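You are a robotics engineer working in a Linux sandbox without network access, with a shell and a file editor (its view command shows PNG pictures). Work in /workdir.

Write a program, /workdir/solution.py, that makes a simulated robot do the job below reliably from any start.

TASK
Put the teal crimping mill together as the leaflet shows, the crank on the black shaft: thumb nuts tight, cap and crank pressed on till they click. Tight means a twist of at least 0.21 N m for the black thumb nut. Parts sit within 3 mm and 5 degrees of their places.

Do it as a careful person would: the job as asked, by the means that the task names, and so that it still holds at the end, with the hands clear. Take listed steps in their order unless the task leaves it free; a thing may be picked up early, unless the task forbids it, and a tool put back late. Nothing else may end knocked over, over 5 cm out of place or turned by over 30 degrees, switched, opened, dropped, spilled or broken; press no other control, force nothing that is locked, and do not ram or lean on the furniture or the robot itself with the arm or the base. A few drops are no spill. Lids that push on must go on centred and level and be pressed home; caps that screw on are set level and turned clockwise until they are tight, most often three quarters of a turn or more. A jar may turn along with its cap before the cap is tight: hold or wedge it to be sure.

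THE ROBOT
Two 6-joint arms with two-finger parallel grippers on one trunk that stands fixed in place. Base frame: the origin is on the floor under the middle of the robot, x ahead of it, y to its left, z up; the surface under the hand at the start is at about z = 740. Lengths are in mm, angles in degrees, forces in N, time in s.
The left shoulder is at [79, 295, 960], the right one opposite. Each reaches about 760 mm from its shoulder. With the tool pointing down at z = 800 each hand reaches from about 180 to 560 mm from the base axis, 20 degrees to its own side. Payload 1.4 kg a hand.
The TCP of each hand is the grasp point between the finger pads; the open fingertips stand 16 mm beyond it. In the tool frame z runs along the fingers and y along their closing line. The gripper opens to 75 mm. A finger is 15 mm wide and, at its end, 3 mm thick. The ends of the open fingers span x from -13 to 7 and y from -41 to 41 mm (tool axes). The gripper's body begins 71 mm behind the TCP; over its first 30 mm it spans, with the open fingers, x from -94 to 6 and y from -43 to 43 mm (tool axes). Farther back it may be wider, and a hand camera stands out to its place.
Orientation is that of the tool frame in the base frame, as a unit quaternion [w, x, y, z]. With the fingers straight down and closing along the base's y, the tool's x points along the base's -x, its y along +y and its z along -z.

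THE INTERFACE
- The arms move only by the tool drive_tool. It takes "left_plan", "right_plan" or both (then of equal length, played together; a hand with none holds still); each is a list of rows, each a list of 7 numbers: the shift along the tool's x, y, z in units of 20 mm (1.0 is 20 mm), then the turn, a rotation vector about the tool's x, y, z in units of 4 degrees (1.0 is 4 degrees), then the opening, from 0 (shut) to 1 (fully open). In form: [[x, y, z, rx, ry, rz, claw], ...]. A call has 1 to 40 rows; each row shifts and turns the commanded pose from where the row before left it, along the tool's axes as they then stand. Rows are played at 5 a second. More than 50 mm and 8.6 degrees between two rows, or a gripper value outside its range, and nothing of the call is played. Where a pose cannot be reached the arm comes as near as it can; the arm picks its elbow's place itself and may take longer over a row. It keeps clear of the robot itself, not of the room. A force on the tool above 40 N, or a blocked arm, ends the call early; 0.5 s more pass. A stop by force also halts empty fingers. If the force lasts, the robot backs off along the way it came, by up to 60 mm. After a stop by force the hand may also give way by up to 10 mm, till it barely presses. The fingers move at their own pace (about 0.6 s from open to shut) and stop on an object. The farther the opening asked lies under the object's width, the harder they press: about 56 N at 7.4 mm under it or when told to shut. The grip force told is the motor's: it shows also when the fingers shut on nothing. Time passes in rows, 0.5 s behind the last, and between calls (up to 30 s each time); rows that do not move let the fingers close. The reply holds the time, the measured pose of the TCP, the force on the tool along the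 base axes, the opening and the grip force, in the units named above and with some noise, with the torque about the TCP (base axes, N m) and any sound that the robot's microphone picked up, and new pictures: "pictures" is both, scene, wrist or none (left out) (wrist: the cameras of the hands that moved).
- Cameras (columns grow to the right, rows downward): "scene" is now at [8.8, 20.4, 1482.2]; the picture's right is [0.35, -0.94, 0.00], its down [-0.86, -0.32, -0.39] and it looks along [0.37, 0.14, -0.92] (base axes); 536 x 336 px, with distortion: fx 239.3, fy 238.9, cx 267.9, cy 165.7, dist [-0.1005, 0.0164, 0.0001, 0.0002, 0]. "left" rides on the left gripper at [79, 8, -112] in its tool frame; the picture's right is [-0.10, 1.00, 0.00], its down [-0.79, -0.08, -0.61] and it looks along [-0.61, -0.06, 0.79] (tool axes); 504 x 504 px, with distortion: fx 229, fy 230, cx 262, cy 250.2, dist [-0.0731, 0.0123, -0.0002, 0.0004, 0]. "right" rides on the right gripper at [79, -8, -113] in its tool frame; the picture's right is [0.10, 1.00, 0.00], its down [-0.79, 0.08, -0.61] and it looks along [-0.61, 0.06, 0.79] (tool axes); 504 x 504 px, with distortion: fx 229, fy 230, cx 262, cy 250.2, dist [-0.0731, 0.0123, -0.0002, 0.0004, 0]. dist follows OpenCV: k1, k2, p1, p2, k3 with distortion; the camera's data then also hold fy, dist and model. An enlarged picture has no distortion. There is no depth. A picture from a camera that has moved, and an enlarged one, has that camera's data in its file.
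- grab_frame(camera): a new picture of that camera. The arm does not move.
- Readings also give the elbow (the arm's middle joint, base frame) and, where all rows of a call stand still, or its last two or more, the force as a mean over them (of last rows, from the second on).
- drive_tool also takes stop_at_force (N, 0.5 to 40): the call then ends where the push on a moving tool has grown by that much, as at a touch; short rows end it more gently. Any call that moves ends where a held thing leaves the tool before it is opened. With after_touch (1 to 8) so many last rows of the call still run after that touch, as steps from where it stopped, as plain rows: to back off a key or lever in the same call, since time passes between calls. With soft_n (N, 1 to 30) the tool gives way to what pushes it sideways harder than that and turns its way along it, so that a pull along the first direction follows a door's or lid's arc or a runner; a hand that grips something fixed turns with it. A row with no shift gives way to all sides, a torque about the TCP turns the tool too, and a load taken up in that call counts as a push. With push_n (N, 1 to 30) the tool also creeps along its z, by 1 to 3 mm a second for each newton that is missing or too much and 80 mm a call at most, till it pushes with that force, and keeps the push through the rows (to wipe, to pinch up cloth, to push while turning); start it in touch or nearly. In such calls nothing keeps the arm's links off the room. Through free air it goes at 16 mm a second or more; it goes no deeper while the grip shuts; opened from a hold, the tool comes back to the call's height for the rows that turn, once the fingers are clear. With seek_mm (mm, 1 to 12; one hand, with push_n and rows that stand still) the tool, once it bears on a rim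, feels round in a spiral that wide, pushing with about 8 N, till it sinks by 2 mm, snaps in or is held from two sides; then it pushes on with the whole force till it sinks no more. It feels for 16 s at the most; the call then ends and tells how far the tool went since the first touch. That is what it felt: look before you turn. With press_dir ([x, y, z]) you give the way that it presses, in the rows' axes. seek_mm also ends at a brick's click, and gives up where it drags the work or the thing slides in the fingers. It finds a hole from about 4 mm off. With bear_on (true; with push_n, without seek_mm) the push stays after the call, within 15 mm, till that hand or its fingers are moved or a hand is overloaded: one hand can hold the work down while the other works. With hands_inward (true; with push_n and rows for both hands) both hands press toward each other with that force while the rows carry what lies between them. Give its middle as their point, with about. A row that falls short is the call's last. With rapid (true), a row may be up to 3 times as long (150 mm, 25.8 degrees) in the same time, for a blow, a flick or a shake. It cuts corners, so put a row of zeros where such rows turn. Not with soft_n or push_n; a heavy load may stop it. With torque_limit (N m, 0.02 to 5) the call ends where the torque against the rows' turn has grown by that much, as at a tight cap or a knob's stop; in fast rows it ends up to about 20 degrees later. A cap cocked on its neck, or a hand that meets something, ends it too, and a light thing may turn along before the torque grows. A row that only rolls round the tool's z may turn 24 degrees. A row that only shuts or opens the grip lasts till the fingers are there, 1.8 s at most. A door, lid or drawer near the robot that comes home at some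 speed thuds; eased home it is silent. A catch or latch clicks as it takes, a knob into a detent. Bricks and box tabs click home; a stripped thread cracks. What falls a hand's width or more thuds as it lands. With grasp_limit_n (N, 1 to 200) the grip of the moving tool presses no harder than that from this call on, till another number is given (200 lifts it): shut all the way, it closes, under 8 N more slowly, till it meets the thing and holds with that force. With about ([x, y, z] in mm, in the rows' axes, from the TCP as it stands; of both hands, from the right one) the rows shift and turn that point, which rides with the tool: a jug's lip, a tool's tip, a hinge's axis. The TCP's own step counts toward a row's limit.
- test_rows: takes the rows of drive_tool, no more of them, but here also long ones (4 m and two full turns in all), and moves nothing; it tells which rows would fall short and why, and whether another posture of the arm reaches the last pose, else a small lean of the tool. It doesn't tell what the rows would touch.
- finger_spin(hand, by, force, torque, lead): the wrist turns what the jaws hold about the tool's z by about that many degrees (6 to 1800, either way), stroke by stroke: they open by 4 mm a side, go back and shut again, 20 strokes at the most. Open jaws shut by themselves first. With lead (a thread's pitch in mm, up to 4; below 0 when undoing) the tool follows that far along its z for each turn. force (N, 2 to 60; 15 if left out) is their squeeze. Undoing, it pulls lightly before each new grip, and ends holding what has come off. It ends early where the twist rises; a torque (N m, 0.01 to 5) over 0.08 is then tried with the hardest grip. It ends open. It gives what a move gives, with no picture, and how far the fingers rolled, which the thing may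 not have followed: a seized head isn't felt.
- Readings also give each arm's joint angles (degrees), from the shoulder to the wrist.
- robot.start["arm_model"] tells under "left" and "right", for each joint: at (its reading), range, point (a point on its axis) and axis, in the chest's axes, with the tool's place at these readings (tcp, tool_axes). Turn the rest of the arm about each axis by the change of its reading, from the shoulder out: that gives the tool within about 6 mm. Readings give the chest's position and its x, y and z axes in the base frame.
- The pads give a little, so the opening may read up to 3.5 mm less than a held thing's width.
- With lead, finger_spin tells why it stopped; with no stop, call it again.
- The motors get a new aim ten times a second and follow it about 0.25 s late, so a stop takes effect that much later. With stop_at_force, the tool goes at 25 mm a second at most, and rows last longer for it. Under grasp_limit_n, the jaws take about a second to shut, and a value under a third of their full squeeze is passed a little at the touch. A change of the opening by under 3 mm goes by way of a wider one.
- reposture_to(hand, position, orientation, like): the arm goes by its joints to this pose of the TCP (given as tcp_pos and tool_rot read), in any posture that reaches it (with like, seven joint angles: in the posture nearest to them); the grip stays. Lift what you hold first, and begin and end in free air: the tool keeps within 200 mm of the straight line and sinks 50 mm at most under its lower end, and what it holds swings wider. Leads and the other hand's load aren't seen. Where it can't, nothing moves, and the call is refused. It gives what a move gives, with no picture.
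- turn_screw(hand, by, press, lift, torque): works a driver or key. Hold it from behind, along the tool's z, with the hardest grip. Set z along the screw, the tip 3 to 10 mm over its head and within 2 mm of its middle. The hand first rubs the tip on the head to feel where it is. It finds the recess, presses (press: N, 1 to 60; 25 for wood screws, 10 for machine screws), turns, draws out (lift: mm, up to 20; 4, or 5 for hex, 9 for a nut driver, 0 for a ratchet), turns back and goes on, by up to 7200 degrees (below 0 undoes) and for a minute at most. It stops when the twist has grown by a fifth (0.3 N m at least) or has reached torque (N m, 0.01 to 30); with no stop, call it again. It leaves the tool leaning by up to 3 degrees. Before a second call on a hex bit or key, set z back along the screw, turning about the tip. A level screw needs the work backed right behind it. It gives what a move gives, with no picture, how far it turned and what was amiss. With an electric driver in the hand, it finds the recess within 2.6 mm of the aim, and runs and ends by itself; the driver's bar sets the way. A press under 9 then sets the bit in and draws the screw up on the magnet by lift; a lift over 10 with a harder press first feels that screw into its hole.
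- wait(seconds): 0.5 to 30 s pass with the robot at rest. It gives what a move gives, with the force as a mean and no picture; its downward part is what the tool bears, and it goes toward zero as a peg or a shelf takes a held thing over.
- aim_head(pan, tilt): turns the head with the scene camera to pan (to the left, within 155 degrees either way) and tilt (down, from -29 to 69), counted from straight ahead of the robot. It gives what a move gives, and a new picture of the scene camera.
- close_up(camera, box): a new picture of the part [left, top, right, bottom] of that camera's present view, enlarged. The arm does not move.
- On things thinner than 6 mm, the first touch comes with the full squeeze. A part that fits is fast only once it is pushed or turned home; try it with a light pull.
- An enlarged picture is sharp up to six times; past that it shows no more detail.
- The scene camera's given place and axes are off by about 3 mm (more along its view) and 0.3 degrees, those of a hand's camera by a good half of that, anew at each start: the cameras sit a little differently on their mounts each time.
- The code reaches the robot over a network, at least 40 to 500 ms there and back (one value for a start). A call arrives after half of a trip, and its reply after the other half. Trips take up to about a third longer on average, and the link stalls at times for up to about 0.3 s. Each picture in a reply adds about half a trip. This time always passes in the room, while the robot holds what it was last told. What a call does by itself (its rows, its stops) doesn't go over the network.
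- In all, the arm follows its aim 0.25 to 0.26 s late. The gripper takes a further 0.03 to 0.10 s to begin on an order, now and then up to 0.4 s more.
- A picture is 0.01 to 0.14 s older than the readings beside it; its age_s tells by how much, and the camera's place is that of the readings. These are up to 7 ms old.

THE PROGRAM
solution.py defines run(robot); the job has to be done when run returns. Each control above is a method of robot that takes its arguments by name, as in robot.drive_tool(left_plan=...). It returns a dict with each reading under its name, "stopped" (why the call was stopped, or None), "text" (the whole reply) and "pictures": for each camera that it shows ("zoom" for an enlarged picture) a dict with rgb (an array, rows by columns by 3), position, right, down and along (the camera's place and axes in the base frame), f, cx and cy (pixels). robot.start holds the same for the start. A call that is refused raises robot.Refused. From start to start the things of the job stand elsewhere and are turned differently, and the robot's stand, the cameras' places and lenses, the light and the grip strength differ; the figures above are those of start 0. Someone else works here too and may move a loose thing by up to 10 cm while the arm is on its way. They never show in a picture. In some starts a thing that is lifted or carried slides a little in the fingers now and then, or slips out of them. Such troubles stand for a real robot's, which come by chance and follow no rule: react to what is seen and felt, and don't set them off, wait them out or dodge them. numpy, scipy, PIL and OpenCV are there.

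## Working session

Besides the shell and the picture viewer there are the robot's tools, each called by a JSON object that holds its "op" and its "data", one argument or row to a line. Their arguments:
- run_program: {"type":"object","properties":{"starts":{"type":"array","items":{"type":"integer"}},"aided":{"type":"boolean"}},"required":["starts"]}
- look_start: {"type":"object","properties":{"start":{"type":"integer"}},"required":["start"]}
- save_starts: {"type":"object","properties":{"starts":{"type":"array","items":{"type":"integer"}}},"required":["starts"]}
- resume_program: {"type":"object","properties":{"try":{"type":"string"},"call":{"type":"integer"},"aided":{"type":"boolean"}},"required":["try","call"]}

Start 0 reads:
t: 0.0
left_tcp_pos: [328.6, 221.5, 1003.0]
left_tool_rot: [0.003, 0.0, 1.0, 0.002]
left_wrist_force: [-0.1, 0.1, -0.2]
left_moment: [0.0, -0.04, 0.01]
left_width: 75.0
left_gripper_force: 0.2
left_joint angles: [14.3, 11.0, 0.0, 87.3, 81.5, 90.3, 14.3]
left_elbow: [132.0, 284.4, 1218.7]
right_tcp_pos: [263.3, -73.4, 1003.2]
right_tool_rot: [0.002, -0.001, 1.0, 0.0]
right_wrist_force: [0.2, -0.4, -0.4]
right_moment: [0.01, 0.01, 0.01]
right_width: 74.9
right_gripper_force: 0.0
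right_joint angles: [42.6, 14.0, 0.0, 83.4, 82.3, 90.2, 42.4]
right_elbow: [123.0, -242.8, 1218.9]
chest position: [-0.1, -0.0, 959.9]
chest axes: [[1.0, 0.0, 0.0], [0.0, 1.0, 0.0], [0.0, 0.0, 1.0]]
head pan, tilt: [20.4, 66.7]
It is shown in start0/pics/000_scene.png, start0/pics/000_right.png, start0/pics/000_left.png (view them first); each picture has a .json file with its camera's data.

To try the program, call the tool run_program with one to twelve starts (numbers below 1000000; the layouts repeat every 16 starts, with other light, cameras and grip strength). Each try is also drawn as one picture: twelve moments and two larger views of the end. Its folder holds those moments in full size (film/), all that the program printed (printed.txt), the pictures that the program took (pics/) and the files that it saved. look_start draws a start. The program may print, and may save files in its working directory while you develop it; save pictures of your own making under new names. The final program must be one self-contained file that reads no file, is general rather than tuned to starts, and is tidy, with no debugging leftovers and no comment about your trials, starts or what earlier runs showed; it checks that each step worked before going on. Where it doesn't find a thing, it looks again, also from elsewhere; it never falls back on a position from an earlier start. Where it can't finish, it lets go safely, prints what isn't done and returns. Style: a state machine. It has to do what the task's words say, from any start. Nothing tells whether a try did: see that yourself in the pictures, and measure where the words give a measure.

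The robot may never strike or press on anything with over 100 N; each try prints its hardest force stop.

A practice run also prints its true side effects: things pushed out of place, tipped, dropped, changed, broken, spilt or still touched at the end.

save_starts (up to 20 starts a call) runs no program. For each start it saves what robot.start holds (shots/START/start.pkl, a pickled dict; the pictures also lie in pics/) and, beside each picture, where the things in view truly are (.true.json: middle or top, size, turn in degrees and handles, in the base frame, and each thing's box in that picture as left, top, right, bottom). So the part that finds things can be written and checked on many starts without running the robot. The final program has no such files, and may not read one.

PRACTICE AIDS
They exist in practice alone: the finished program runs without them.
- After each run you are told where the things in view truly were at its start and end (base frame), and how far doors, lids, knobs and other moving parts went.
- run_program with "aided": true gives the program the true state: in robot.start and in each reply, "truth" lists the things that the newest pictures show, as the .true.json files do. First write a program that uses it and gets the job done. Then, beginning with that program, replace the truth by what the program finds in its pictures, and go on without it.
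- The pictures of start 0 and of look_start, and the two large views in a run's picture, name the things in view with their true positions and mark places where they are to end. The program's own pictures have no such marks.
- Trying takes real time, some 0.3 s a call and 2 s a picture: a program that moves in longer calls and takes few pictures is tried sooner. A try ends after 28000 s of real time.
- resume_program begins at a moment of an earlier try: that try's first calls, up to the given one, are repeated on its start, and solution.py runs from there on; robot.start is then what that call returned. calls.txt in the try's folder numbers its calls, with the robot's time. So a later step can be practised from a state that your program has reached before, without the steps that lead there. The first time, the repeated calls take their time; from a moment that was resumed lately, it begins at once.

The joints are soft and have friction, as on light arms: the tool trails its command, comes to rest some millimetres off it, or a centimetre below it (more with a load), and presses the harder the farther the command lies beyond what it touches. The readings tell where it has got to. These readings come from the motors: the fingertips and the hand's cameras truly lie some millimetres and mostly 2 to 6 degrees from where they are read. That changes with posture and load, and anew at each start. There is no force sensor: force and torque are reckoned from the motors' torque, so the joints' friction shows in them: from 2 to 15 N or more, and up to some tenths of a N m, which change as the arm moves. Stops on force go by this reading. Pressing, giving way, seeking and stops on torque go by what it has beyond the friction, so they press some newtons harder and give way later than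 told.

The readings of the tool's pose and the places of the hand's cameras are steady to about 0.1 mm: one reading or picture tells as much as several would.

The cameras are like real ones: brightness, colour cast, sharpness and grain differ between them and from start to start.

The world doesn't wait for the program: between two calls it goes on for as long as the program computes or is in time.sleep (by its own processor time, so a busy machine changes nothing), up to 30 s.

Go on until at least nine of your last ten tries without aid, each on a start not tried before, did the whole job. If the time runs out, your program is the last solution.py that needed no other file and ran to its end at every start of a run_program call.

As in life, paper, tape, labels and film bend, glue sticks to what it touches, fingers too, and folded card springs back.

```bash
cd /workdir && ls -laR . | head -50 && cat start0/pics/*.json
```

```text
.:
total 16
drwxr-xr-x  4 agent agent 4096 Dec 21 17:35 .
drwxr-xr-x 22 root  root  4096 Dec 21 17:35 ..
drwxr-xr-x  2 agent agent 4096 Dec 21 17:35 pics
drwxr-xr-x  3 agent agent 4096 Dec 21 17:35 start0

./pics:
total 8
drwxr-xr-x 2 agent agent 4096 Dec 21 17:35 .
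drwxr-xr-x 4 agent agent 4096 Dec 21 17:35 ..

./start0:
total 12
drwxr-xr-x 3 agent agent 4096 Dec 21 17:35 .
drwxr-xr-x 4 agent agent 4096 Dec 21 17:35 ..
drwxr-xr-x 2 agent agent 4096 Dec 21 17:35 pics

./start0/pics:
total 952
drwxr-xr-x 2 agent agent   4096 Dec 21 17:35 .
drwxr-xr-x 3 agent agent   4096 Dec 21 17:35 ..
-rw-r--r-- 1 agent agent    274 Jan  1  1970 000_left.json
-rw-r--r-- 1 agent agent 335959 Jan  1  1970 000_left.png
-rw-r--r-- 1 agent agent    270 Jan  1  1970 000_right.json
-rw-r--r-- 1 agent agent 345106 Jan  1  1970 000_right.png
-rw-r--r-- 1 agent agent    269 Jan  1  1970 000_scene.json
-rw-r--r-- 1 agent agent 264965 Jan  1  1970 000_scene.png
{"position": [249.2, 228.6, 1115.6], "right": [0.0968, 0.9953, 0.0043], "down": [0.7846, -0.079, 0.615], "along": [0.6124, -0.0562, -0.7886], "f": 229.0, "cx": 262.0, "cy": 250.2, "fy": 230.0, "dist": [-0.0731, 0.0123, -0.0002, 0.0004, 0], "model": "radial", "age_s": 0.098}{"position": [184.0, -82.2, 1114.7], "right": [-0.1002, 0.995, 0.0], "down": [0.7854, 0.0791, 0.614], "along": [0.6108, 0.0616, -0.7894], "f": 229.0, "cx": 262.0, "cy": 250.2, "fy": 230.0, "dist": [-0.0731, 0.0123, -0.0002, 0.0004, 0], "model": "radial", "age_s": 0.089}{"position": [8.8, 20.4, 1482.2], "right": [0.3486, -0.9373, 0.0], "down": [-0.8611, -0.3203, -0.3948], "along": [0.37, 0.1376, -0.9188], "f": 239.3, "cx": 267.9, "cy": 165.7, "fy": 238.9, "dist": [-0.1005, 0.0164, 0.0001, 0.0002, 0], "model": "radial", "age_s": 0.113}
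```

View /workdir/start0/pics/000_scene.png

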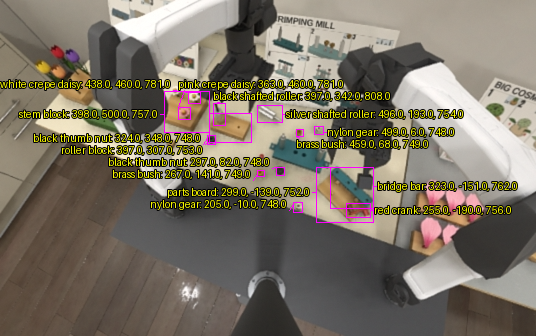

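View /workdir/start0/pics/000_right.png

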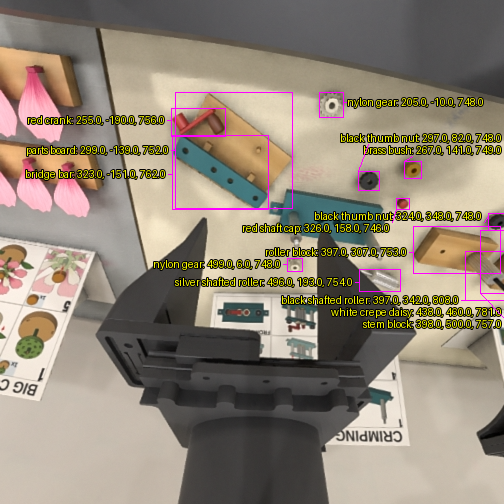

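View /workdir/start0/pics/000_left.png

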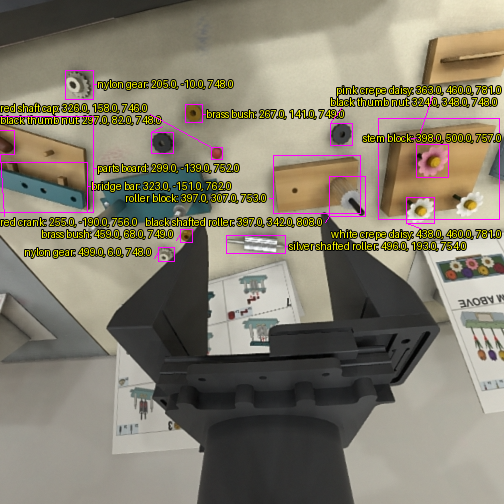

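{"op": "save_starts", "data": {
  "starts": [0,1,2,3,4,5,6,7,8,9,10,11,12,13,14,15]
}}

```text
shots/0: start.pkl, pics/000_scene.true.json, pics/000_right.true.json, pics/000_left.true.json
shots/1: start.pkl, pics/000_scene.true.json, pics/000_right.true.json, pics/000_left.true.json
shots/2: start.pkl, pics/000_scene.true.json, pics/000_right.true.json, pics/000_left.true.json
shots/3: start.pkl, pics/000_scene.true.json, pics/000_right.true.json, pics/000_left.true.json
shots/4: start.pkl, pics/000_scene.true.json, pics/000_right.true.json, pics/000_left.true.json
shots/5: start.pkl, pics/000_scene.true.json, pics/000_right.true.json, pics/000_left.true.json
shots/6: start.pkl, pics/000_scene.true.json, pics/000_right.true.json, pics/000_left.true.json
shots/7: start.pkl, pics/000_scene.true.json, pics/000_right.true.json, pics/000_left.true.json
shots/8: start.pkl, pics/000_scene.true.json, pics/000_right.true.json, pics/000_left.true.json
shots/9: start.pkl, pics/000_scene.true.json, pics/000_right.true.json, pics/000_left.true.json
shots/10: start.pkl, pics/000_scene.true.json, pics/000_right.true.json, pics/000_left.true.json
shots/11: start.pkl, pics/000_scene.true.json, pics/000_right.true.json, pics/000_left.true.json
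shots/12: start.pkl, pics/000_scene.true.json, pics/000_right.true.json, pics/000_left.true.json
shots/13: start.pkl, pics/000_scene.true.json, pics/000_right.true.json, pics/000_left.true.json
shots/14: start.pkl, pics/000_scene.true.json, pics/000_right.true.json, pics/000_left.true.json
shots/15: start.pkl, pics/000_scene.true.json, pics/000_right.true.json, pics/000_left.true.json
```

```bash
cd /workdir && ls shots shots/0 shots/0/pics; nproc; free -g; python3 -c "import cv2,scipy,numpy,sys;print(cv2.__version__,scipy.__version__,numpy.__version__,sys.version)"; pip list 2>/dev/null | head -50
```

```text
shots:
0
1
10
11
12
13
14
15
2
3
4
5
6
7
8
9

shots/0:
pics
start.pkl

shots/0/pics:
000_left.json
000_left.png
000_left.true.json
000_right.json
000_right.png
000_right.true.json
000_scene.json
000_scene.png
000_scene.true.json
2
               total        used        free      shared  buff/cache   available
Mem:               3           0           3           0           0           3
Swap:              0           0           0
4.12.0 1.16.1 2.3.5 3.13.15 (main, Aug  5 2026, 12:25:43) [GCC 15.3.0]
```

```bash
cd /workdir && python3 -c "
import json,pickle
d=json.load(open('shots/0/pics/000_scene.true.json'))
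print(type(d))
for t in (d if isinstance(d,list) else d.items()): print(t)
s=pickle.load(open('shots/0/start.pkl','rb'))
print(s.keys())
print(s['arm_model'])
print(s['text'][:1500])
print({k:v for k,v in s['pictures']['left'].items() if k!='rgb'})
"
```

```text
<class 'dict'>
('time_s', 0.0)
('things', [{'name': 'brass bush', 'centre': [267.0, 141.0, 749.0], 'size': [22.0, 21.0, 18.0], 'yaw': -162.0, 'tilt': 0, 'foot_top_z': [740.0, 758.0], 'box': [257, 170, 264, 176]}, {'name': 'silver shafted roller', 'centre': [496.0, 193.0, 754.0], 'size': [29.0, 29.0, 112.0], 'yaw': -16.0, 'tilt': 90, 'foot_top_z': [740.0, 769.0], 'box': [257, 105, 282, 122]}, {'name': 'nylon gear', 'centre': [205.0, -10.0, 748.0], 'size': [29.0, 28.0, 16.0], 'yaw': -87.0, 'tilt': 0, 'foot_top_z': [740.0, 756.0], 'box': [293, 202, 302, 212]}, {'name': 'brass bush', 'centre': [459.0, 68.0, 749.0], 'size': [22.0, 21.0, 18.0], 'yaw': -110.0, 'tilt': 0, 'foot_top_z': [740.0, 758.0], 'box': [296, 129, 303, 136]}, {'name': 'black shafted roller', 'centre': [397.0, 342.0, 808.0], 'size': [29.0, 29.0, 121.0], 'yaw': -91.0, 'tilt': 0, 'foot_top_z': [748.0, 869.0], 'box': [213, 103, 225, 125]}, {'name': 'nylon gear', 'centre': [499.0, 6.0, 748.0], 'size': [29.0, 28.0, 16.0], 'yaw': -119.0, 'tilt': 0, 'foot_top_z': [740.0, 756.0], 'box': [314, 126, 323, 134]}, {'name': 'bridge bar', 'centre': [323.0, -151.0, 762.0], 'size': [158.0, 32.0, 8.0], 'yaw': -118.0, 'tilt': 0, 'foot_top_z': [758.0, 766.0], 'box': [330, 167, 373, 208]}, {'name': 'black thumb nut', 'centre': [324.0, 348.0, 748.0], 'size': [28.0, 27.0, 16.0], 'yaw': -80.0, 'tilt': 0, 'foot_top_z': [740.0, 756.0], 'box': [207, 135, 215, 144]}, {'name': 'black thumb nut', 'centre': [297.0, 82.0, 748.0], 'size': [28.0, 27.0, 16.0], 'yaw': -90.0, 'tilt': 0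, 'foot_top_z': [740.0, 756.0], 'box': [276, 167, 284, 175]}, {'name': 'red shaft cap', 'centre': [326.0, 158.0, 746.0], 'size': [16.0, 16.0, 13.0], 'yaw': -87.0, 'tilt': 0, 'foot_top_z': [740.0, 753.0]}, {'name': 'red crank', 'centre': [255.0, -190.0, 756.0], 'size': [61.0, 18.0, 50.0], 'yaw': 128.0, 'tilt': 88, 'foot_top_z': [746.0, 767.0], 'box': [346, 203, 370, 217]}, {'name': 'parts board', 'centre': [299.0, -139.0, 752.0], 'size': [150.0, 110.0, 24.0], 'yaw': -118.0, 'tilt': 0, 'foot_top_z': [740.0, 764.0], 'box': [316, 167, 373, 222]}, {'name': 'roller block', 'centre': [397.0, 307.0, 753.0], 'size': [130.0, 70.0, 26.0], 'yaw': -91.0, 'tilt': 0, 'foot_top_z': [740.0, 766.0], 'box': [209, 113, 251, 142]}, {'name': 'pink crepe daisy', 'centre': [363.0, 460.0, 781.0], 'size': [43.0, 41.0, 71.0], 'yaw': -90.0, 'tilt': 0, 'foot_top_z': [746.0, 817.0], 'box': [178, 107, 190, 119]}, {'name': 'white crepe daisy', 'centre': [438.0, 460.0, 781.0], 'size': [43.0, 41.0, 71.0], 'yaw': -90.0, 'tilt': 0, 'foot_top_z': [746.0, 817.0], 'box': [188, 92, 200, 103]}, {'name': 'stem block', 'centre': [398.0, 500.0, 757.0], 'size': [140.0, 130.0, 34.0], 'yaw': -90.0, 'tilt': 0, 'foot_top_z': [740.0, 774.0], 'box': [164, 91, 209, 132]}])
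dict_keys(['stopped', 'text', 't', 'left_tcp_pos', 'left_tool_rot', 'left_wrist_force', 'left_moment', 'left_width', 'left_gripper_force', 'left_joint angles', 'left_elbow', 'right_tcp_pos', 'right_tool_rot', 'right_wrist_force', 'right_moment', 'right_width', 'right_gripper_force', 'right_joint angles', 'right_elbow', 'chest position', 'chest axes', 'head pan, tilt', 'pictures', 'arm_model'])
{'left': {'at': [14.29, 10.97, 0.0, 87.25, 81.52, 90.31, 14.3], 'range': [[-148.0, 173.0], [-88.0, 118.0], [0.0, 0.0], [2.0, 175.0], [-88.0, 88.0], [2.0, 178.0], [-118.0, 118.0]], 'point': [[60.0, 300.0, -40.9], [79.4, 295.0, 0.0], [79.4, 295.0, 0.0], [128.1, 282.6, 259.2], [371.4, 220.7, 283.5], [410.0, 210.9, 209.7], [371.9, 220.8, 174.2]], 'axis': [[0.0, 0.0, -1.0], [0.2468, 0.9691, 0.0], [0.0, 0.0, 0.0], [0.2468, 0.9691, 0.0], [0.2468, 0.9691, 0.0], [0.9691, -0.2468, 0.0045], [-0.0057, -0.0041, 1.0]], 'slides': [False, False, False, False, False, False, False], 'tcp': [328.7, 221.3, 43.0], 'tool_axes': [[-1.0, -0.0002, -0.0057], [-0.0002, 1.0, 0.0041], [0.0057, 0.0041, -1.0]]}, 'right': {'at': [42.56, 14.02, 0.0, 83.44, 82.35, 90.17, 42.44], 'range': [[-148.0, 173.0], [-88.0, 118.0], [0.0, 0.0], [2.0, 175.0], [-88.0, 88.0], [2.0, 178.0], [-118.0, 118.0]], 'point': [[60.0, -300.0, -40.9], [74.7, -286.5, 0.0], [74.7, -286.5, 0.0], [121.8, -243.2, 256.1], [306.5, -73.6, 283.8], [335.8, -46.7, 210.0], [306.8, -73.5, 174.5]], 'axis': [[0.0, 0.0, 1.0], [-0.6764, 0.7365, 0.0], [0.0, 0.0, 0.0], [-0.6764, 0.7365, 0.0], [-0.6764, 0.7365, 0.0], [-0.7365, -0.6764, -0.0034], [0.0045, 0.0001, -1.0]], 'slides': [False, False, False, False, False, False, False], 'tcp': [263.4, -73.5, 43.3], 'tool_axes': [[-1.0, -0.0022, -0.0045], [-0.0022, 1.0, 0.0], [0.0045, 0.0001, -1.0]]}}
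t: 0.0
left_tcp_pos: [328.6, 221.5, 1003.0]
left_tool_rot: [0.003, 0.0, 1.0, 0.002]
left_wrist_force: [-0.1, 0.1, -0.2]
left_moment: [0.0, -0.04, 0.01]
left_width: 75.0
left_gripper_force: 0.2
left_joint angles: [14.3, 11.0, 0.0, 87.3, 81.5, 90.3, 14.3]
left_elbow: [132.0, 284.4, 1218.7]
right_tcp_pos: [263.3, -73.4, 1003.2]
right_tool_rot: [0.002, -0.001, 1.0, 0.0]
right_wrist_force: [0.2, -0.4, -0.4]
right_moment: [0.01, 0.01, 0.01]
right_width: 74.9
right_gripper_force: 0.0
right_joint angles: [42.6, 14.0, 0.0, 83.4, 82.3, 90.2, 42.4]
right_elbow: [123.0, -242.8, 1218.9]
chest position: [-0.1, -0.0, 959.9]
chest axes: [[1.0, 0.0, 0.0], [0.0, 1.0, 0.0], [0.0, 0.0, 1.0]]
head pan, tilt: [20.4, 66.7]
{'position': array([ 249.2,  228.6, 1115.6]), 'right': array([0.0968, 0.9953, 0.0043]), 'down': array([ 0.7846, -0.079 ,  0.615 ]), 'along': array([ 0.6124, -0.0562, -0.7886]), 'f': 229.0, 'cx': 262.0, 'cy': 250.2, 'fy': 230.0, 'dist': array([-0.0731,  0.0123, -0.0002,  0.0004,  0.    ]), 'model': 'radial', 'age_s': 0.098}
```

{"op": "look_start", "data": {
  "start": 1
}}

```text
t: 0.0
left_tcp_pos: [302.7, 141.3, 1003.4]
left_tool_rot: [0.001, 0.001, 1.0, -0.001]
left_wrist_force: [0.1, 0.4, -0.9]
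left_moment: [0.01, -0.05, 0.01]
left_width: 74.9
left_gripper_force: 0.0
left_joint angles: [29.0, 12.3, 0.0, 85.6, 81.9, 90.0, 28.9]
left_elbow: [126.7, 264.8, 1219.7]
right_tcp_pos: [267.3, -58.5, 1003.2]
right_tool_rot: [0.003, -0.003, 1.0, 0.001]
right_wrist_force: [-0.3, -0.1, 0.3]
right_moment: [0.0, -0.03, -0.03]
right_width: 75.1
right_gripper_force: 0.1
right_joint angles: [43.9, 16.9, 0.0, 79.7, 83.0, 90.1, 43.7]
right_elbow: [127.9, -232.2, 1213.1]
chest position: [0.2, 0.2, 960.1]
chest axes: [[1.0, 0.0, 0.0], [0.0, 1.0, 0.0], [0.0, 0.0, 1.0]]
head pan, tilt: [9.5, 60.6]
pictures: runs/002_start1/pics/000_scene.png, runs/002_start1/pics/000_right.png, runs/002_start1/pics/000_left.png
```

```bash
cd /workdir && python3 -c "
import json,pickle
for s in range(16):
    st=pickle.load(open(f'shots/{s}/start.pkl','rb'))
    th={}
    for c in ['scene','left','right']:
        for t in json.load(open(f'shots/{s}/pics/000_{c}.true.json'))['things']:
            th[(t['name'],tuple(t['centre']))]=t
    print(s,st['head pan, tilt'],st['left_tcp_pos'],st['right_tcp_pos'])
    print('   ','; '.join(f\"{k[0]} {[int(x) for x in k[1]]} y{t['yaw']:.0f} t{t['tilt']}\" for k,t in sorted(th.items()) if 'daisy' not in k[0]))
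" | cut -c1-900
```

```text
0 [20.4, 66.7] [328.6, 221.5, 1003.0] [263.3, -73.4, 1003.2]
    black shafted roller [397, 342, 808] y-91 t0; black thumb nut [297, 82, 748] y-90 t0; black thumb nut [324, 348, 748] y-80 t0; brass bush [267, 141, 749] y-162 t0; brass bush [459, 68, 749] y-110 t0; bridge bar [323, -151, 762] y-118 t0; nylon gear [205, -10, 748] y-87 t0; nylon gear [499, 6, 748] y-119 t0; parts board [299, -139, 752] y-118 t0; red crank [255, -190, 756] y128 t88; red shaft cap [326, 158, 746] y-87 t0; roller block [397, 307, 753] y-91 t0; silver shafted roller [496, 193, 754] y-16 t90; stem block [398, 500, 757] y-90 t0
1 [9.5, 60.6] [302.7, 141.3, 1003.4] [267.3, -58.5, 1003.2]
    black shafted roller [523, 290, 808] y-64 t0; black thumb nut [309, 82, 748] y67 t0; black thumb nut [388, 51, 748] y175 t0; brass bush [375, 348, 749] y104 t0; brass bush [593, 41, 749] y128 t0; bridge bar [546, -179, 762] y-97 t0; large petal [354, -410, 767] y0 t4; name plate [348, 515, 769] y-90 t0; nylon gear [312, -57, 748] y68 t0; nylon gear [421, -97, 748] y-76 t0; parts board [520, -175, 752] y-97 t0; red crank [302, -197, 749] y-1 t90; red shaft cap [401, 125, 746] y85 t0; roller block [538, 258, 753] y-64 t0; silver shafted roller [279, 211, 754] y151 t90
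2 [-11.7, 65.7] [261.3, 468.2, 1002.5] [298.0, -149.5, 1003.2]
    black shafted roller [522, 219, 808] y-94 t0; black thumb nut [313, 121, 748] y-86 t0; black thumb nut [549, -9, 748] y-162 t0; brass bush [321, 269, 749] y-12 t0; brass bush [390, 308, 749] y131 t0; bridge bar [521, -262, 762] y-84 t0; dry foam block [353, 685, 766] y-88 t0; name plate [348, 465, 769] y-90 t0; nylon gear [369, -193, 748] y-36 t0; nylon gear [402, 157, 748] y87 t0; red crank [372, -3, 749] y-9 t90; red shaft cap [312, -79, 746] y-140 t0; silver shafted roller [588, 321, 754] y72 t90; slotted block [348, 465, 749] y-90 t0; stem block [498, 450, 757] y-90 t0
3 [-2.3, 61.6] [264.4, 66.5, 1003.5] [306.8, -247.9, 1003.2]
    black shafted roller [493, 187, 808] y-53 t0; black thumb nut [318, -76, 748] y-108 t0; black thumb nut [589, 19, 748] y-47 t0; brass bush [403, 181, 749] y-147 t0; brass bush [427, 271, 749] y-178 t0; bridge bar [496, -297, 762] y-79 t0; large petal [304, -510, 767] y0 t4; large petal [434, -510, 767] y0 t4; nylon gear [340, -198, 748] y30 t0; nylon gear [578, -200, 748] y-48 t0; parts board [469, -303, 752] y-79 t0; red crank [290, -362, 749] y-173 t90; red shaft cap [274, -55, 746] y35 t0; roller block [514, 159, 753] y-53 t0; silver shafted roller [531, -86, 754] y0 t90
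4 [-0.5, 62.2] [266.8, 62.8, 1003.8] [312.3, -241.3, 1003.4]
    black shafted roller [535, 270, 808] y-96 t0; black thumb nut [392, 199, 748] y70 t0; black thumb nut [513, -59, 748] y-1 t0; brass bush [263, 20, 749] y-176 t0; brass bush [308, -23, 749] y-25 t0; bridge bar [488, -277, 762] y-87 t0; large petal [304, -530, 767] y0 t4; large petal [304, -460, 767] y0 t4; large petal [434, -530, 767] y0 t4; large petal [434, -460, 767] y0 t4; nylon gear [300, -134, 748] y145 t0; nylon gear [457, -165, 748] y-80 t0; parts board [461, -278, 752] y-87 t0; red crank [258, -244, 749] y-46 t90; red shaft cap [349, 34, 746] y-51 t0; silver shafted roller [355, -73, 754] y3 t90
5 [10.9, 60.6] [296.0, 151.2, 1003.4] [256.4, -95.2, 1002.5]
    black shafted roller [487, 290, 808] y-58 t0; black thumb nut [342, -2, 748] y-5 t0; black thumb nut [574, -48, 748] y118 t0; brass bush [563, 157, 749] y-81 t0; brass bush [579, 404, 749] y-40 t0; bridge bar [492, -149, 762] y-79 t0; large petal [354, -430, 767] y0 t4; large petal [354, -360, 767] y0 t4; large petal [484, -360, 767] y0 t4; nylon gear [387, 167, 748] y36 t0; nylon gear [615, 91, 748] y-6 t0; parts board [466, -154, 752] y-79 t0; red crank [330, -70, 749] y-124 t90; red shaft cap [378, 118, 746] y86 t0; roller block [506, 260, 753] y-58 t0; silver shafted roller [361, 64, 754] y-107 t90
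6 [-7.4, 66.1] [300.1, 148.6, 1003.0] [261.3, -460.1, 1000.3]
    black shafted roller [376, 232, 808] y-83 t0; black thumb nut [307, 11, 748] y-146 t0; black thumb nut [512, -41, 748] y1 t0; brass bush [188, 243, 749] y-119 t0; brass bush [300, 289, 749] y157 t0; bridge bar [450, -290, 762] y-51 t0; large petal [254, -580, 767] y0 t4; large petal [254, -510, 767] y0 t4; large petal [384, -580, 767] y0 t4; large petal [384, -510, 767] y0 t4; nylon gear [211, -269, 748] y-134 t0; nylon gear [274, -46, 748] y4 t0; red crank [261, -143, 749] y81 t90; red shaft cap [489, 46, 746] y51 t0; roller block [380, 197, 753] y-83 t0; silver shafted roller [250, 111, 754] y111 t90
7 [-3.0, 68.8] [261.2, 82.6, 1003.3] [308.0, -130.3, 1003.1]
    black shafted roller [410, 241, 808] y-68 t0; black thumb nut [206, -7, 748] y47 t0; black thumb nut [447, -51, 748] y-40 t0; brass bush [249, 198, 749] y-69 t0; brass bush [460, 100, 749] y116 t0; bridge bar [477, -234, 762] y-81 t0; large petal [254, -460, 767] y0 t4; large petal [384, -460, 767] y0 t4; nylon gear [306, -205, 748] y-17 t0; nylon gear [509, -62, 748] y-54 t0; parts board [451, -238, 752] y-81 t0; red crank [249, -85, 749] y48 t90; red shaft cap [332, -121, 746] y-114 t0; roller block [423, 208, 753] y-68 t0; silver shafted roller [267, 37, 754] y-170 t90
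8 [-0.4, 64.1] [277.4, 184.5, 1033.1] [265.4, -64.6, 1002.7]
    black shafted roller [458, 245, 808] y-90 t0; black thumb nut [488, 314, 748] y121 t0; black thumb nut [543, 200, 748] y-122 t0; brass bush [360, 224, 749] y68 t0; brass bush [527, 40, 749] y-86 t0; bridge bar [514, -217, 762] y-87 t0; name plate [298, 465, 769] y-90 t0; nylon gear [338, -145, 748] y-33 t0; nylon gear [381, 111, 748] y4 t0; parts board [487, -219, 752] y-87 t0; red crank [306, -41, 749] y-26 t90; red shaft cap [249, 152, 746] y170 t0; roller block [458, 210, 753] y-90 t0; silver shafted roller [289, 77, 754] y-98 t90
9 [-4.5, 64.5] [262.5, 77.9, 1003.1] [286.1, -167.0, 1003.6]
    black shafted roller [381, 178, 808] y-96 t0; black thumb nut [228, 131, 748] y85 t0; black thumb nut [538, 129, 748] y-159 t0; brass bush [231, 231, 749] y62 t0; brass bush [387, 283, 749] y-75 t0; bridge bar [443, -308, 762] y-87 t0; name plate [248, 415, 769] y-90 t0; nylon gear [231, -308, 748] y-12 t0; nylon gear [247, -153, 748] y47 t0; parts board [416, -309, 752] y-87 t0; red crank [459, -73, 749] y10 t90; red shaft cap [484, -155, 746] y-122 t0; roller block [377, 144, 753] y-96 t0; silver shafted roller [479, 9, 754] y-158 t90
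10 [-2.2, 61.0] [258.2, 86.6, 1003.6] [295.8, -153.8, 1002.8]
    black shafted roller [519, 291, 808] y-90 t0; black thumb nut [355, 47, 748] y19 t0; black thumb nut [586, -107, 748] y-180 t0; brass bush [331, 3, 749] y-96 t0; brass bush [590, 104, 749] y-170 t0; bridge bar [565, -243, 762] y-92 t0; large petal [354, -460, 767] y0 t4; large petal [484, -460, 767] y0 t4; nylon gear [410, -301, 748] y-26 t0; nylon gear [448, -191, 748] y101 t0; parts board [538, -242, 752] y-92 t0; red crank [382, -60, 749] y-105 t90; red shaft cap [283, 85, 746] y14 t0; roller block [519, 256, 753] y-90 t0; silver shafted roller [379, 258, 754] y12 t90
11 [4.1, 55.1] [235.9, 498.1, 1003.0] [264.1, -62.6, 1002.7]
    black shafted roller [406, 277, 808] y-60 t0; black thumb nut [307, -55, 748] y-164 t0; black thumb nut [551, 293, 748] y1 t0; brass bush [318, 85, 749] y36 t0; brass bush [586, 352, 749] y-72 t0; bridge bar [431, -222, 762] y-87 t0; name plate [298, 515, 769] y-90 t0; nylon gear [274, -107, 748] y160 t0; nylon gear [307, 136, 748] y79 t0; red crank [532, -36, 749] y-128 t90; red shaft cap [554, 33, 746] y19 t0; silver shafted roller [362, -49, 754] y-1 t90; slotted block [298, 515, 749] y-90 t0; stem block [448, 500, 757] y-90 t0
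12 [15.2, 64.2] [303.6, 137.1, 1003.2] [308.3, -129.6, 1003.0]
    black shafted roller [467, 279, 808] y-84 t0; black thumb nut [285, -86, 748] y12 t0; black thumb nut [323, 314, 748] y166 t0; brass bush [206, 284, 749] y112 t0; brass bush [271, 88, 749] y-55 t0; bridge bar [422, -164, 762] y-82 t0; large petal [254, -410, 767] y0 t4; large petal [384, -410, 767] y0 t4; nylon gear [217, -39, 748] y88 t0; nylon gear [220, 60, 748] y150 t0; parts board [396, -168, 752] y-82 t0; red crank [277, -190, 749] y-119 t90; red shaft cap [343, 170, 746] y-171 t0; roller block [471, 244, 753] y-84 t0; silver shafted roller [499, 65, 754] y-142 t90
13 [-16.9, 58.9] [267.0, 59.0, 1003.7] [317.5, -233.4, 1003.2]
    black shafted roller [560, 147, 808] y-107 t0; black thumb nut [357, -122, 748] y8 t0; black thumb nut [575, -202, 748] y-33 t0; brass bush [357, -69, 749] y-144 t0; brass bush [384, -24, 749] y-135 t0; bridge bar [479, -349, 762] y-81 t0; large petal [354, -560, 767] y0 t4; name plate [348, 365, 769] y-90 t0; nylon gear [366, -232, 748] y-67 t0; nylon gear [464, 54, 748] y-158 t0; parts board [452, -353, 752] y-81 t0; red crank [386, -382, 753] y-98 t93; red shaft cap [569, -88, 746] y159 t0; roller block [550, 114, 753] y-107 t0; silver shafted roller [555, -37, 757] y-96 t86
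14 [4.8, 63.3] [302.8, 140.0, 1003.4] [309.8, -123.2, 1003.2]
    black shafted roller [440, 184, 808] y-108 t0; black thumb nut [266, -284, 748] y29 t0; black thumb nut [594, 221, 748] y-163 t0; brass bush [281, 57, 749] y-150 t0; brass bush [390, 258, 749] y87 t0; bridge bar [470, -309, 762] y-87 t0; name plate [248, 415, 769] y-90 t0; nylon gear [316, -188, 748] y133 t0; nylon gear [434, 41, 748] y114 t0; parts board [443, -310, 752] y-87 t0; red crank [497, -12, 749] y81 t90; red shaft cap [284, -85, 746] y76 t0; roller block [429, 150, 753] y-108 t0; silver shafted roller [253, 135, 754] y-98 t90
15 [14.8, 54.7] [301.1, 143.8, 1003.2] [270.5, -453.3, 1002.6]
    black shafted roller [488, 279, 808] y-94 t0; black thumb nut [403, 171, 748] y65 t0; black thumb nut [523, 116, 748] y-19 t0; brass bush [265, 316, 749] y118 t0; brass bush [504, -27, 749] y-12 t0; bridge bar [443, -283, 762] y-89 t0; large petal [304, -600, 767] y0 t4; large petal [304, -530, 767] y0 t4; large petal [304, -460, 767] y0 t4; large petal [434, -460, 767] y0 t4; nylon gear [255, 27, 748] y-23 t0; nylon gear [513, -116, 748] y10 t0; petal drying bar [273, -565, 750] y-90 t0; red crank [394, -295, 757] y-76 t90; red shaft cap [543, -188, 746] y158 t0; silver shafted roller [549, 30, 754] y-97 t90
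```

View /workdir/runs/002_start1/pics/000_scene.png

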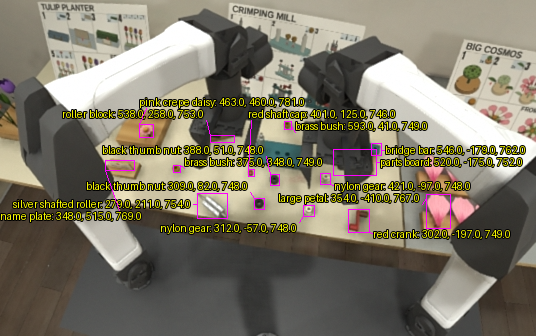

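```bash
mkdir -p /workdir/dev && cd /workdir && cat > solution.py <<'EOF'
import numpy as np, json, os, pickle
from scipy.spatial.transform import Rotation as Rot
def R_of(q): return Rot.from_quat([q[1],q[2],q[3],q[0]]).as_matrix()
def rows_to(p0,R0,p1,R1,claw,step=40,ang=7):
    rv=Rot.from_matrix(R0.T@R1).as_rotvec()
    n=int(max(1,np.ceil(np.linalg.norm(p1-p0)/step),np.ceil(np.degrees(np.linalg.norm(rv))/ang)))
    rows=[];R=R0
    for i in range(n):
        d=R.T@((p1-p0)/n)
        rows.append([*(d/20),*(np.degrees(rv/n)/4),claw])
        R=R@Rot.from_rotvec(rv/n).as_matrix()
    return rows
def proj(pic,P):
    d=np.array(P)-pic['position'];x=d@pic['right']/(d@pic['along']);y=d@pic['down']/(d@pic['along'])
    k=pic['dist'];r=x*x+y*y;s=1+k[0]*r+k[1]*r*r
    return pic['cx']+pic['f']*x*s,pic['cy']+pic['fy']*y*s
def run(robot):
    print(os.getcwd(),os.listdir('.'))
    s=robot.start
    print([m for m in dir(robot) if not m.startswith('_')])
    for t in s['truth']: print(t)
    for h,sg in (('left',1),('right',-1)):
        p=np.array(s[h+'_tcp_pos']);R=R_of(s[h+'_tool_rot'])
        tgt=np.array([200,sg*520,1020.])
        r=robot.drive_tool(**{h+'_plan':rows_to(p,R,tgt,R,1)})
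        print(r['text'])
    r=robot.aim_head(pan=0,tilt=45)
    print(r['text'])
    pic=r['pictures']['scene']
    for t in r['truth']: print(t)
    for box in ([180,90,360,200],):
        r=robot.close_up(camera='scene',box=box)
        print(r['text'],{k:(v.shape if k=='rgb' else v) for k,v in r['pictures']['zoom'].items()})
    r=robot.aim_head(pan=0,tilt=60)
    r=robot.close_up(camera='scene',box=[140,70,400,230])
EOF
```

```text
(no output)
```

{"op": "run_program", "data": {
  "starts": [0],
  "aided": true
}}

```text
start 0: the program ran to its end; ended at 9 s after 6 calls; force stops 0; side effects: none; picture: runs/003_start0/film.png
truly, at the start (base frame, mm): brass bush middle [267.0, 141.0, 749.0], turned -162.0 degrees; silver shafted roller middle [496.0, 193.0, 754.0], turned -16.0 degrees; nylon gear middle [205.0, -10.0, 748.0], turned -87.0 degrees; brass bush middle [459.0, 68.0, 749.0], turned -110.0 degrees; black shafted roller middle [397.0, 342.0, 808.0], turned -91.0 degrees; nylon gear middle [499.0, 6.0, 748.0], turned -119.0 degrees; bridge bar middle [323.0, -151.0, 762.0], turned -118.0 degrees; black thumb nut middle [324.0, 348.0, 748.0], turned -80.0 degrees; black thumb nut middle [297.0, 82.0, 748.0], turned -90.0 degrees; red shaft cap middle [326.0, 158.0, 746.0], turned -87.0 degrees; red crank middle [255.0, -190.0, 756.0], turned 128.0 degrees; parts board middle [299.0, -139.0, 752.0], turned -118.0 degrees; roller block middle [397.0, 307.0, 753.0], turned -91.0 degrees; pink crepe daisy middle [363.0, 460.0, 781.0], turned -90.0 degrees; white crepe daisy middle [438.0, 460.0, 781.0], turned -90.0 degrees; stem block middle [398.0, 500.0, 757.0], turned -90.0 degrees
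truly, at the end (base frame, mm): brass bush middle [267.0, 141.0, 749.0], turned -162.0 degrees; silver shafted roller middle [496.0, 193.0, 754.0], turned -16.0 degrees; nylon gear middle [205.0, -10.0, 748.0], turned -87.0 degrees; brass bush middle [459.0, 68.0, 749.0], turned -110.0 degrees; black shafted roller middle [397.0, 342.0, 808.0], turned -91.0 degrees; nylon gear middle [499.0, 6.0, 748.0], turned -119.0 degrees; bridge bar middle [323.0, -151.0, 762.0], turned -118.0 degrees; black thumb nut middle [324.0, 348.0, 748.0], turned -80.0 degrees; black thumb nut middle [297.0, 82.0, 748.0], turned -90.0 degrees; red shaft cap middle [326.0, 158.0, 746.0], turned -87.0 degrees; red crank middle [255.0, -190.0, 756.0], turned 128.0 degrees; large petal middle [254.0, -480.0, 767.0], turned 0.0 degrees; large petal middle [254.0, -550.0, 767.0], turned 0.0 degrees; name plate middle [248.0, 515.0, 769.0], turned -90.0 degrees; large petal middle [254.0, -410.0, 767.0], turned 0.0 degrees; large petal middle [254.0, -620.0, 767.0], turned 0.0 degrees
.0, 18.0], 'yaw': -162.0, 'tilt': 0, 'foot_top_z': [740.0, 758.0]}
{'name': 'silver shafted roller', 'centre': [496.0, 193.0, 754.0], 'size': [29.0, 29.0, 112.0], 'yaw': -16.0, 'tilt': 90, 'foot_top_z': [740.0, 769.0]}
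{'name': 'nylon gear', 'centre': [205.0, -10.0, 748.0], 'size': [29.0, 28.0, 16.0], 'yaw': -87.0, 'tilt': 0, 'foot_top_z': [740.0, 756.0]}
{'name': 'brass bush', 'centre': [459.0, 68.0, 749.0], 'size': [22.0, 21.0, 18.0], 'yaw': -110.0, 'tilt': 0, 'foot_top_z': [740.0, 758.0]}
{'name': 'black shafted roller', 'centre': [397.0, 342.0, 808.0], 'size': [29.0, 29.0, 121.0], 'yaw': -91.0, 'tilt': 0, 'foot_top_z': [748.0, 869.0]}
{'name': 'nylon gear', 'centre': [499.0, 6.0, 748.0], 'size': [29.0, 28.0, 16.0], 'yaw': -119.0, 'tilt': 0, 'foot_top_z': [740.0, 756.0]}
{'name': 'bridge bar', 'centre': [323.0, -151.0, 762.0], 'size': [158.0, 32.0, 8.0], 'yaw': -118.0, 'tilt': 0, 'foot_top_z': [758.0, 766.0]}
{'name': 'black thumb nut', 'centre': [324.0, 348.0, 748.0], 'size': [28.0, 27.0, 16.0], 'yaw': -80.0, 'tilt': 0, 'foot_top_z': [740.0, 756.0]}
{'name': 'black thumb nut', 'centre': [297.0, 82.0, 748.0], 'size': [28.0, 27.0, 16.0], 'yaw': -90.0, 'tilt': 0, 'foot_top_z': [740.0, 756.0]}
{'name': 'red shaft cap', 'centre': [326.0, 158.0, 746.0], 'size': [16.0, 16.0, 13.0], 'yaw': -87.0, 'tilt': 0, 'foot_top_z': [740.0, 753.0]}
{'name': 'red crank', 'centre': [255.0, -190.0, 756.0], 'size': [61.0, 18.0, 50.0], 'yaw': 128.0, 'tilt': 88, 'foot_top_z': [746.0, 767.0]}
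{'name': 'large petal', 'centre': [254.0, -480.0, 767.0], 'size': [91.0, 64.0, 47.0], 'yaw': 0.0, 'tilt': 4, 'foot_top_z': [740.0, 793.0]}
{'name': 'large petal', 'centre': [254.0, -550.0, 767.0], 'size': [91.0, 64.0, 47.0], 'yaw': 0.0, 'tilt': 4, 'foot_top_z': [740.0, 793.0]}
{'name': 'name plate', 'centre': [248.0, 515.0, 769.0], 'size': [80.0, 3.0, 44.0], 'yaw': -90.0, 'tilt': 0, 'foot_top_z': [747.0, 791.0]}
{'name': 'large petal', 'centre': [254.0, -410.0, 767.0], 'size': [91.0, 64.0, 47.0], 'yaw': 0.0, 'tilt': 4, 'foot_top_z': [740.0, 793.0]}
{'name': 'large petal', 'centre': [254.0, -620.0, 767.0], 'size': [91.0, 64.0, 47.0], 'yaw': 0.0, 'tilt': 4, 'foot_top_z': [740.0, 793.0]}
2.90 times; it has an f, cx and cy of its own {'position': array([3.530e+01, 1.000e-01, 1.509e+03]), 'right': array([ 0.0012, -1.    ,  0.    ]), 'down': array([-0.7077, -0.0009, -0.7065]), 'along': array([ 0.7065,  0.0009, -0.7077]), 'f': 694.9, 'cx': 261.6, 'cy': 228.0, 'age_s': 0.117, 'rgb': (332, 536, 3)}
```

```bash
cd /workdir && ls -R runs/003_start0 | head -50; cat runs/003_start0/calls.txt; grep -v "^{'name" runs/003_start0/printed.txt | cut -c1-600 | head -60; grep -i "mill\|base" runs/003_start0/printed.txt | cut -c1-400
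```

```text
runs/003_start0:
calls.txt
film
film.png
pics
printed.txt
solution.py

runs/003_start0/film:
00_0s.png
01_0s.png
02_6s.png
03_6s.png
04_6s.png
05_7s.png
06_7s.png
07_8s.png
08_8s.png
09_8s.png
10_9s.png
11_9s.png

runs/003_start0/pics:
000_left.json
000_left.png
000_right.json
000_right.png
000_scene.json
000_scene.png
004_scene.json
004_scene.png
005_zoom.json
005_zoom.png
006_scene.json
006_scene.png
007_zoom.json
007_zoom.png
1 2.5 s drive_tool
2 5.5 s drive_tool
3 6.8 s aim_head
4 7.0 s close_up
5 8.4 s aim_head
6 8.6 s close_up
/workdir/runs/003_start0 ['.link', 'solution.py', 'printed.txt', 'pics']
['Refused', 'start']
t: 2.5
left_tcp_pos: [198.5, 519.7, 1019.7]
left_tool_rot: [0.002, 0.0, 1.0, 0.005]
left_wrist_force: [-0.4, -1.2, -1.0]
left_moment: [-0.01, -0.02, 0.03]
left_width: 75.0
left_gripper_force: 0.0
left_joint angles: [-50.2, 3.0, 0.0, 92.5, 84.0, 90.2, -50.1]
left_elbow: [82.2, 325.1, 1226.8]
right_tcp_pos: [263.4, -73.5, 1003.2]
right_tool_rot: [0.002, -0.001, 1.0, 0.0]
right_wrist_force: [-0.2, 0.0, 0.2]
right_moment: [0.01, 0.01, -0.06]
right_width: 74.9
right_gripper_force: 0.1
right_joint angles: [42.5, 14.0, 0.0, 83.4, 82.3, 90.2, 42.4]
right_elbow: [123.0, -242.8, 1218.9]
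left joints allow a turn about the tool's z of: [60.0, -180.0]
chest position: [-0.1, -0.0, 959.9]
chest axes: [[1.0, 0.0, 0.0], [0.0, 1.0, 0.0], [0.0, 0.0, 1.0]]
head pan, tilt: [20.4, 66.7]
t: 5.5
left_tcp_pos: [198.5, 520.1, 1019.7]
left_tool_rot: [0.002, -0.001, 1.0, 0.006]
left_wrist_force: [-0.1, -2.3, -0.7]
left_moment: [0.04, 0.0, 0.0]
left_width: 75.0
left_gripper_force: 0.0
left_joint angles: [-50.2, 3.0, 0.0, 92.5, 83.9, 90.2, -50.1]
left_elbow: [82.2, 325.1, 1226.8]
right_tcp_pos: [198.7, -519.8, 1019.5]
right_tool_rot: [0.0, -0.001, 1.0, -0.003]
right_wrist_force: [-0.8, 2.4, -2.5]
right_moment: [-0.01, -0.02, -0.01]
right_width: 74.9
right_gripper_force: 0.0
right_joint angles: [-50.1, 3.3, 0.0, 92.2, 84.3, 90.2, -50.2]
right_elbow: [81.1, -328.5, 1224.4]
right joints allow a turn about the tool's z of: [180.0, -60.0]
chest position: [-0.1, -0.0, 959.9]
chest axes: [[1.0, 0.0, 0.0], [0.0, 1.0, 0.0], [0.0, 0.0, 1.0]]
head pan, tilt: [20.4, 66.7]
t: 6.8
left_tcp_pos: [198.5, 520.1, 1019.8]
left_tool_rot: [0.002, -0.001, 1.0, 0.006]
left_wrist_force: [-0.7, -1.2, -0.1]
left_moment: [0.04, -0.05, 0.01]
left_width: 75.0
left_gripper_force: 0.0
left_joint angles: [-50.2, 3.0, 0.0, 92.4, 83.9, 90.2, -50.1]
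left_elbow: [82.2, 325.1, 1226.8]
right_tcp_pos: [198.8, -520.3, 1019.6]
right_tool_rot: [0.001, 0.0, 1.0, -0.004]
right_wrist_force: [-0.4, 0.0, -1.1]
right_moment: [-0.06, 0.0, -0.03]
right_width: 74.9
right_gripper_force: 0.0
right_joint angles: [-50.1, 3.3, 0.0, 92.2, 84.2, 90.2, -50.2]
```

View /workdir/runs/003_start0/pics/005_zoom.png

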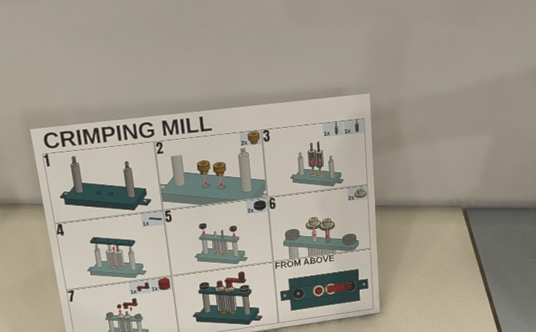

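View /workdir/runs/003_start0/pics/007_zoom.png

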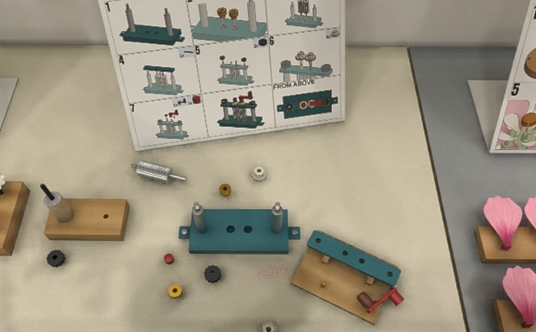

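View /workdir/runs/003_start0/film.png

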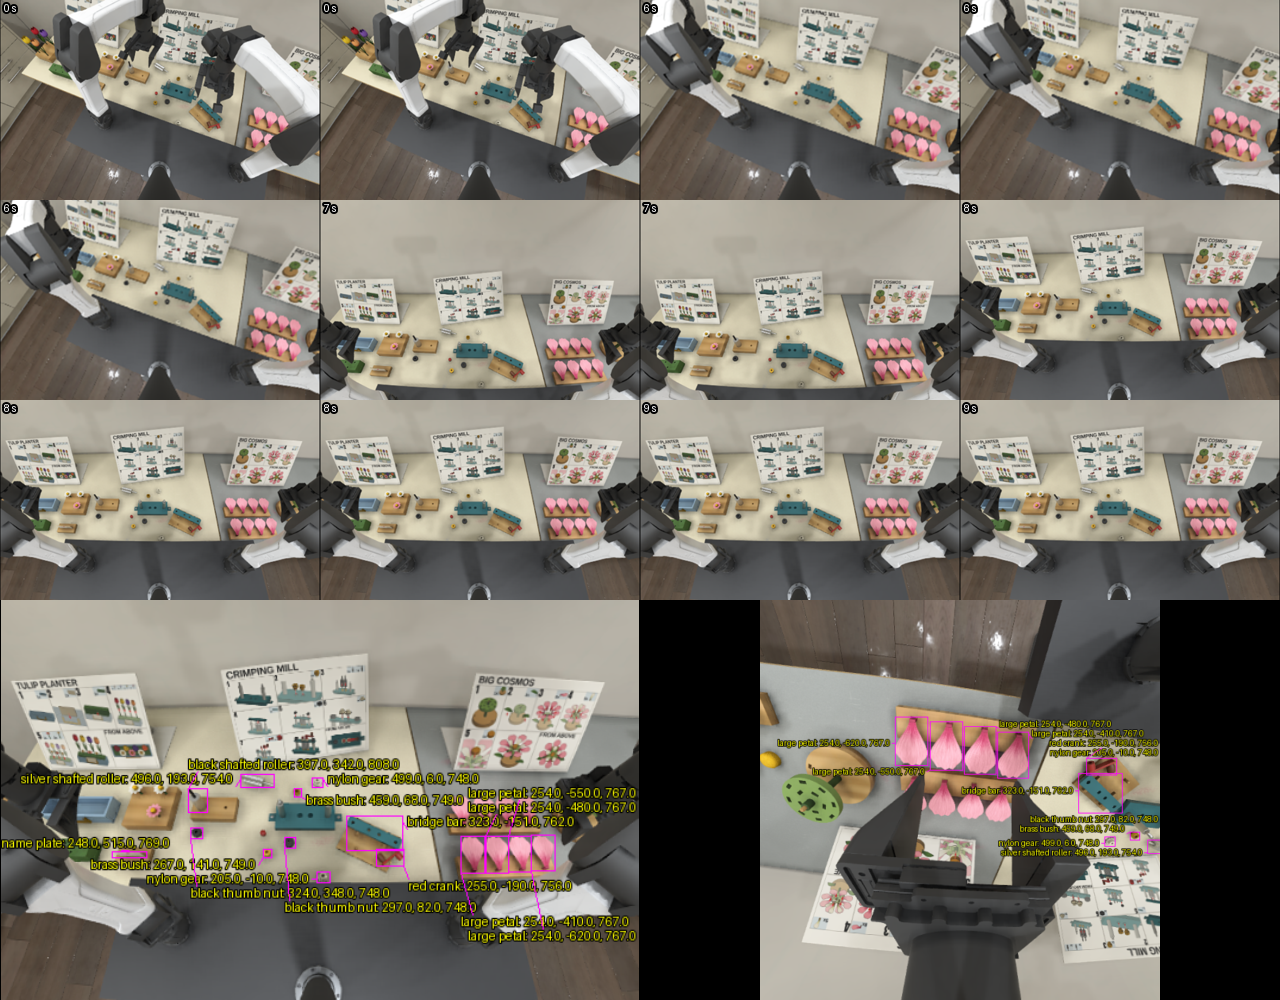

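```bash
cd /workdir && cat > dev/base0.py <<'EOF'
import numpy as np, json, os, pickle
from scipy.spatial.transform import Rotation as Rot
def R_of(q): return Rot.from_quat([q[1],q[2],q[3],q[0]]).as_matrix()
def rows_to(p0,R0,p1,R1,claw,step=40,ang=7):
    rv=Rot.from_matrix(R0.T@R1).as_rotvec()
    n=int(max(1,np.ceil(np.linalg.norm(p1-p0)/step),np.ceil(np.degrees(np.linalg.norm(rv))/ang)))
    rows=[];R=R0
    for i in range(n):
        d=R.T@((p1-p0)/n)
        rows.append([*(d/20),*(np.degrees(rv/n)/4),claw])
        R=R@Rot.from_rotvec(rv/n).as_matrix()
    return rows
def proj(pic,P):
    d=np.array(P)-pic['position'];x=d@pic['right']/(d@pic['along']);y=d@pic['down']/(d@pic['along'])
    k=pic['dist'];r=x*x+y*y;s=1+k[0]*r+k[1]*r*r
    return pic['cx']+pic['f']*x*s,pic['cy']+pic['fy']*y*s
DOWN=np.diag([-1.,1,-1])
def Rz(a): return Rot.from_euler('z',a,degrees=True).as_matrix()
def Ry(a): return Rot.from_euler('y',a,degrees=True).as_matrix()
def Rx(a): return Rot.from_euler('x',a,degrees=True).as_matrix()
EOF
cat dev/base0.py > solution.py; cat >> solution.py <<'EOF'
def run(robot):
    s=robot.start
    for h,sg in (('left',1),('right',-1)):
        p=np.array(s[h+'_tcp_pos']);R=R_of(s[h+'_tool_rot'])
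        tgt=np.array([200,sg*520,1020.])
        r=robot.drive_tool(**{h+'_plan':rows_to(p,R,tgt,R,1)})
    r=robot.aim_head(pan=0,tilt=60)
    pic=r['pictures']['scene']
    for P in ([380,25,760],[300,-150,750],[400,310,780],[480,130,750],[290,110,750]):
        u,v=proj(pic,P)
        robot.close_up(camera='scene',box=[u-45,v-28,u+45,v+28])
    h='right'
    p=np.array(r[h+'_tcp_pos']);R=R_of(r[h+'_tool_rot'])
    r=robot.drive_tool(right_plan=rows_to(p,R,np.array([400,-30,1000.]),Ry(-20)@DOWN,1),pictures='wrist')
    print(r['text'])
    pic=r['pictures']['right']
    for a in range(3):
      for b in range(3):
        pass
    robot.close_up(camera='right',box=[150,150,400,400])
EOF
```

```text
(no output)
```

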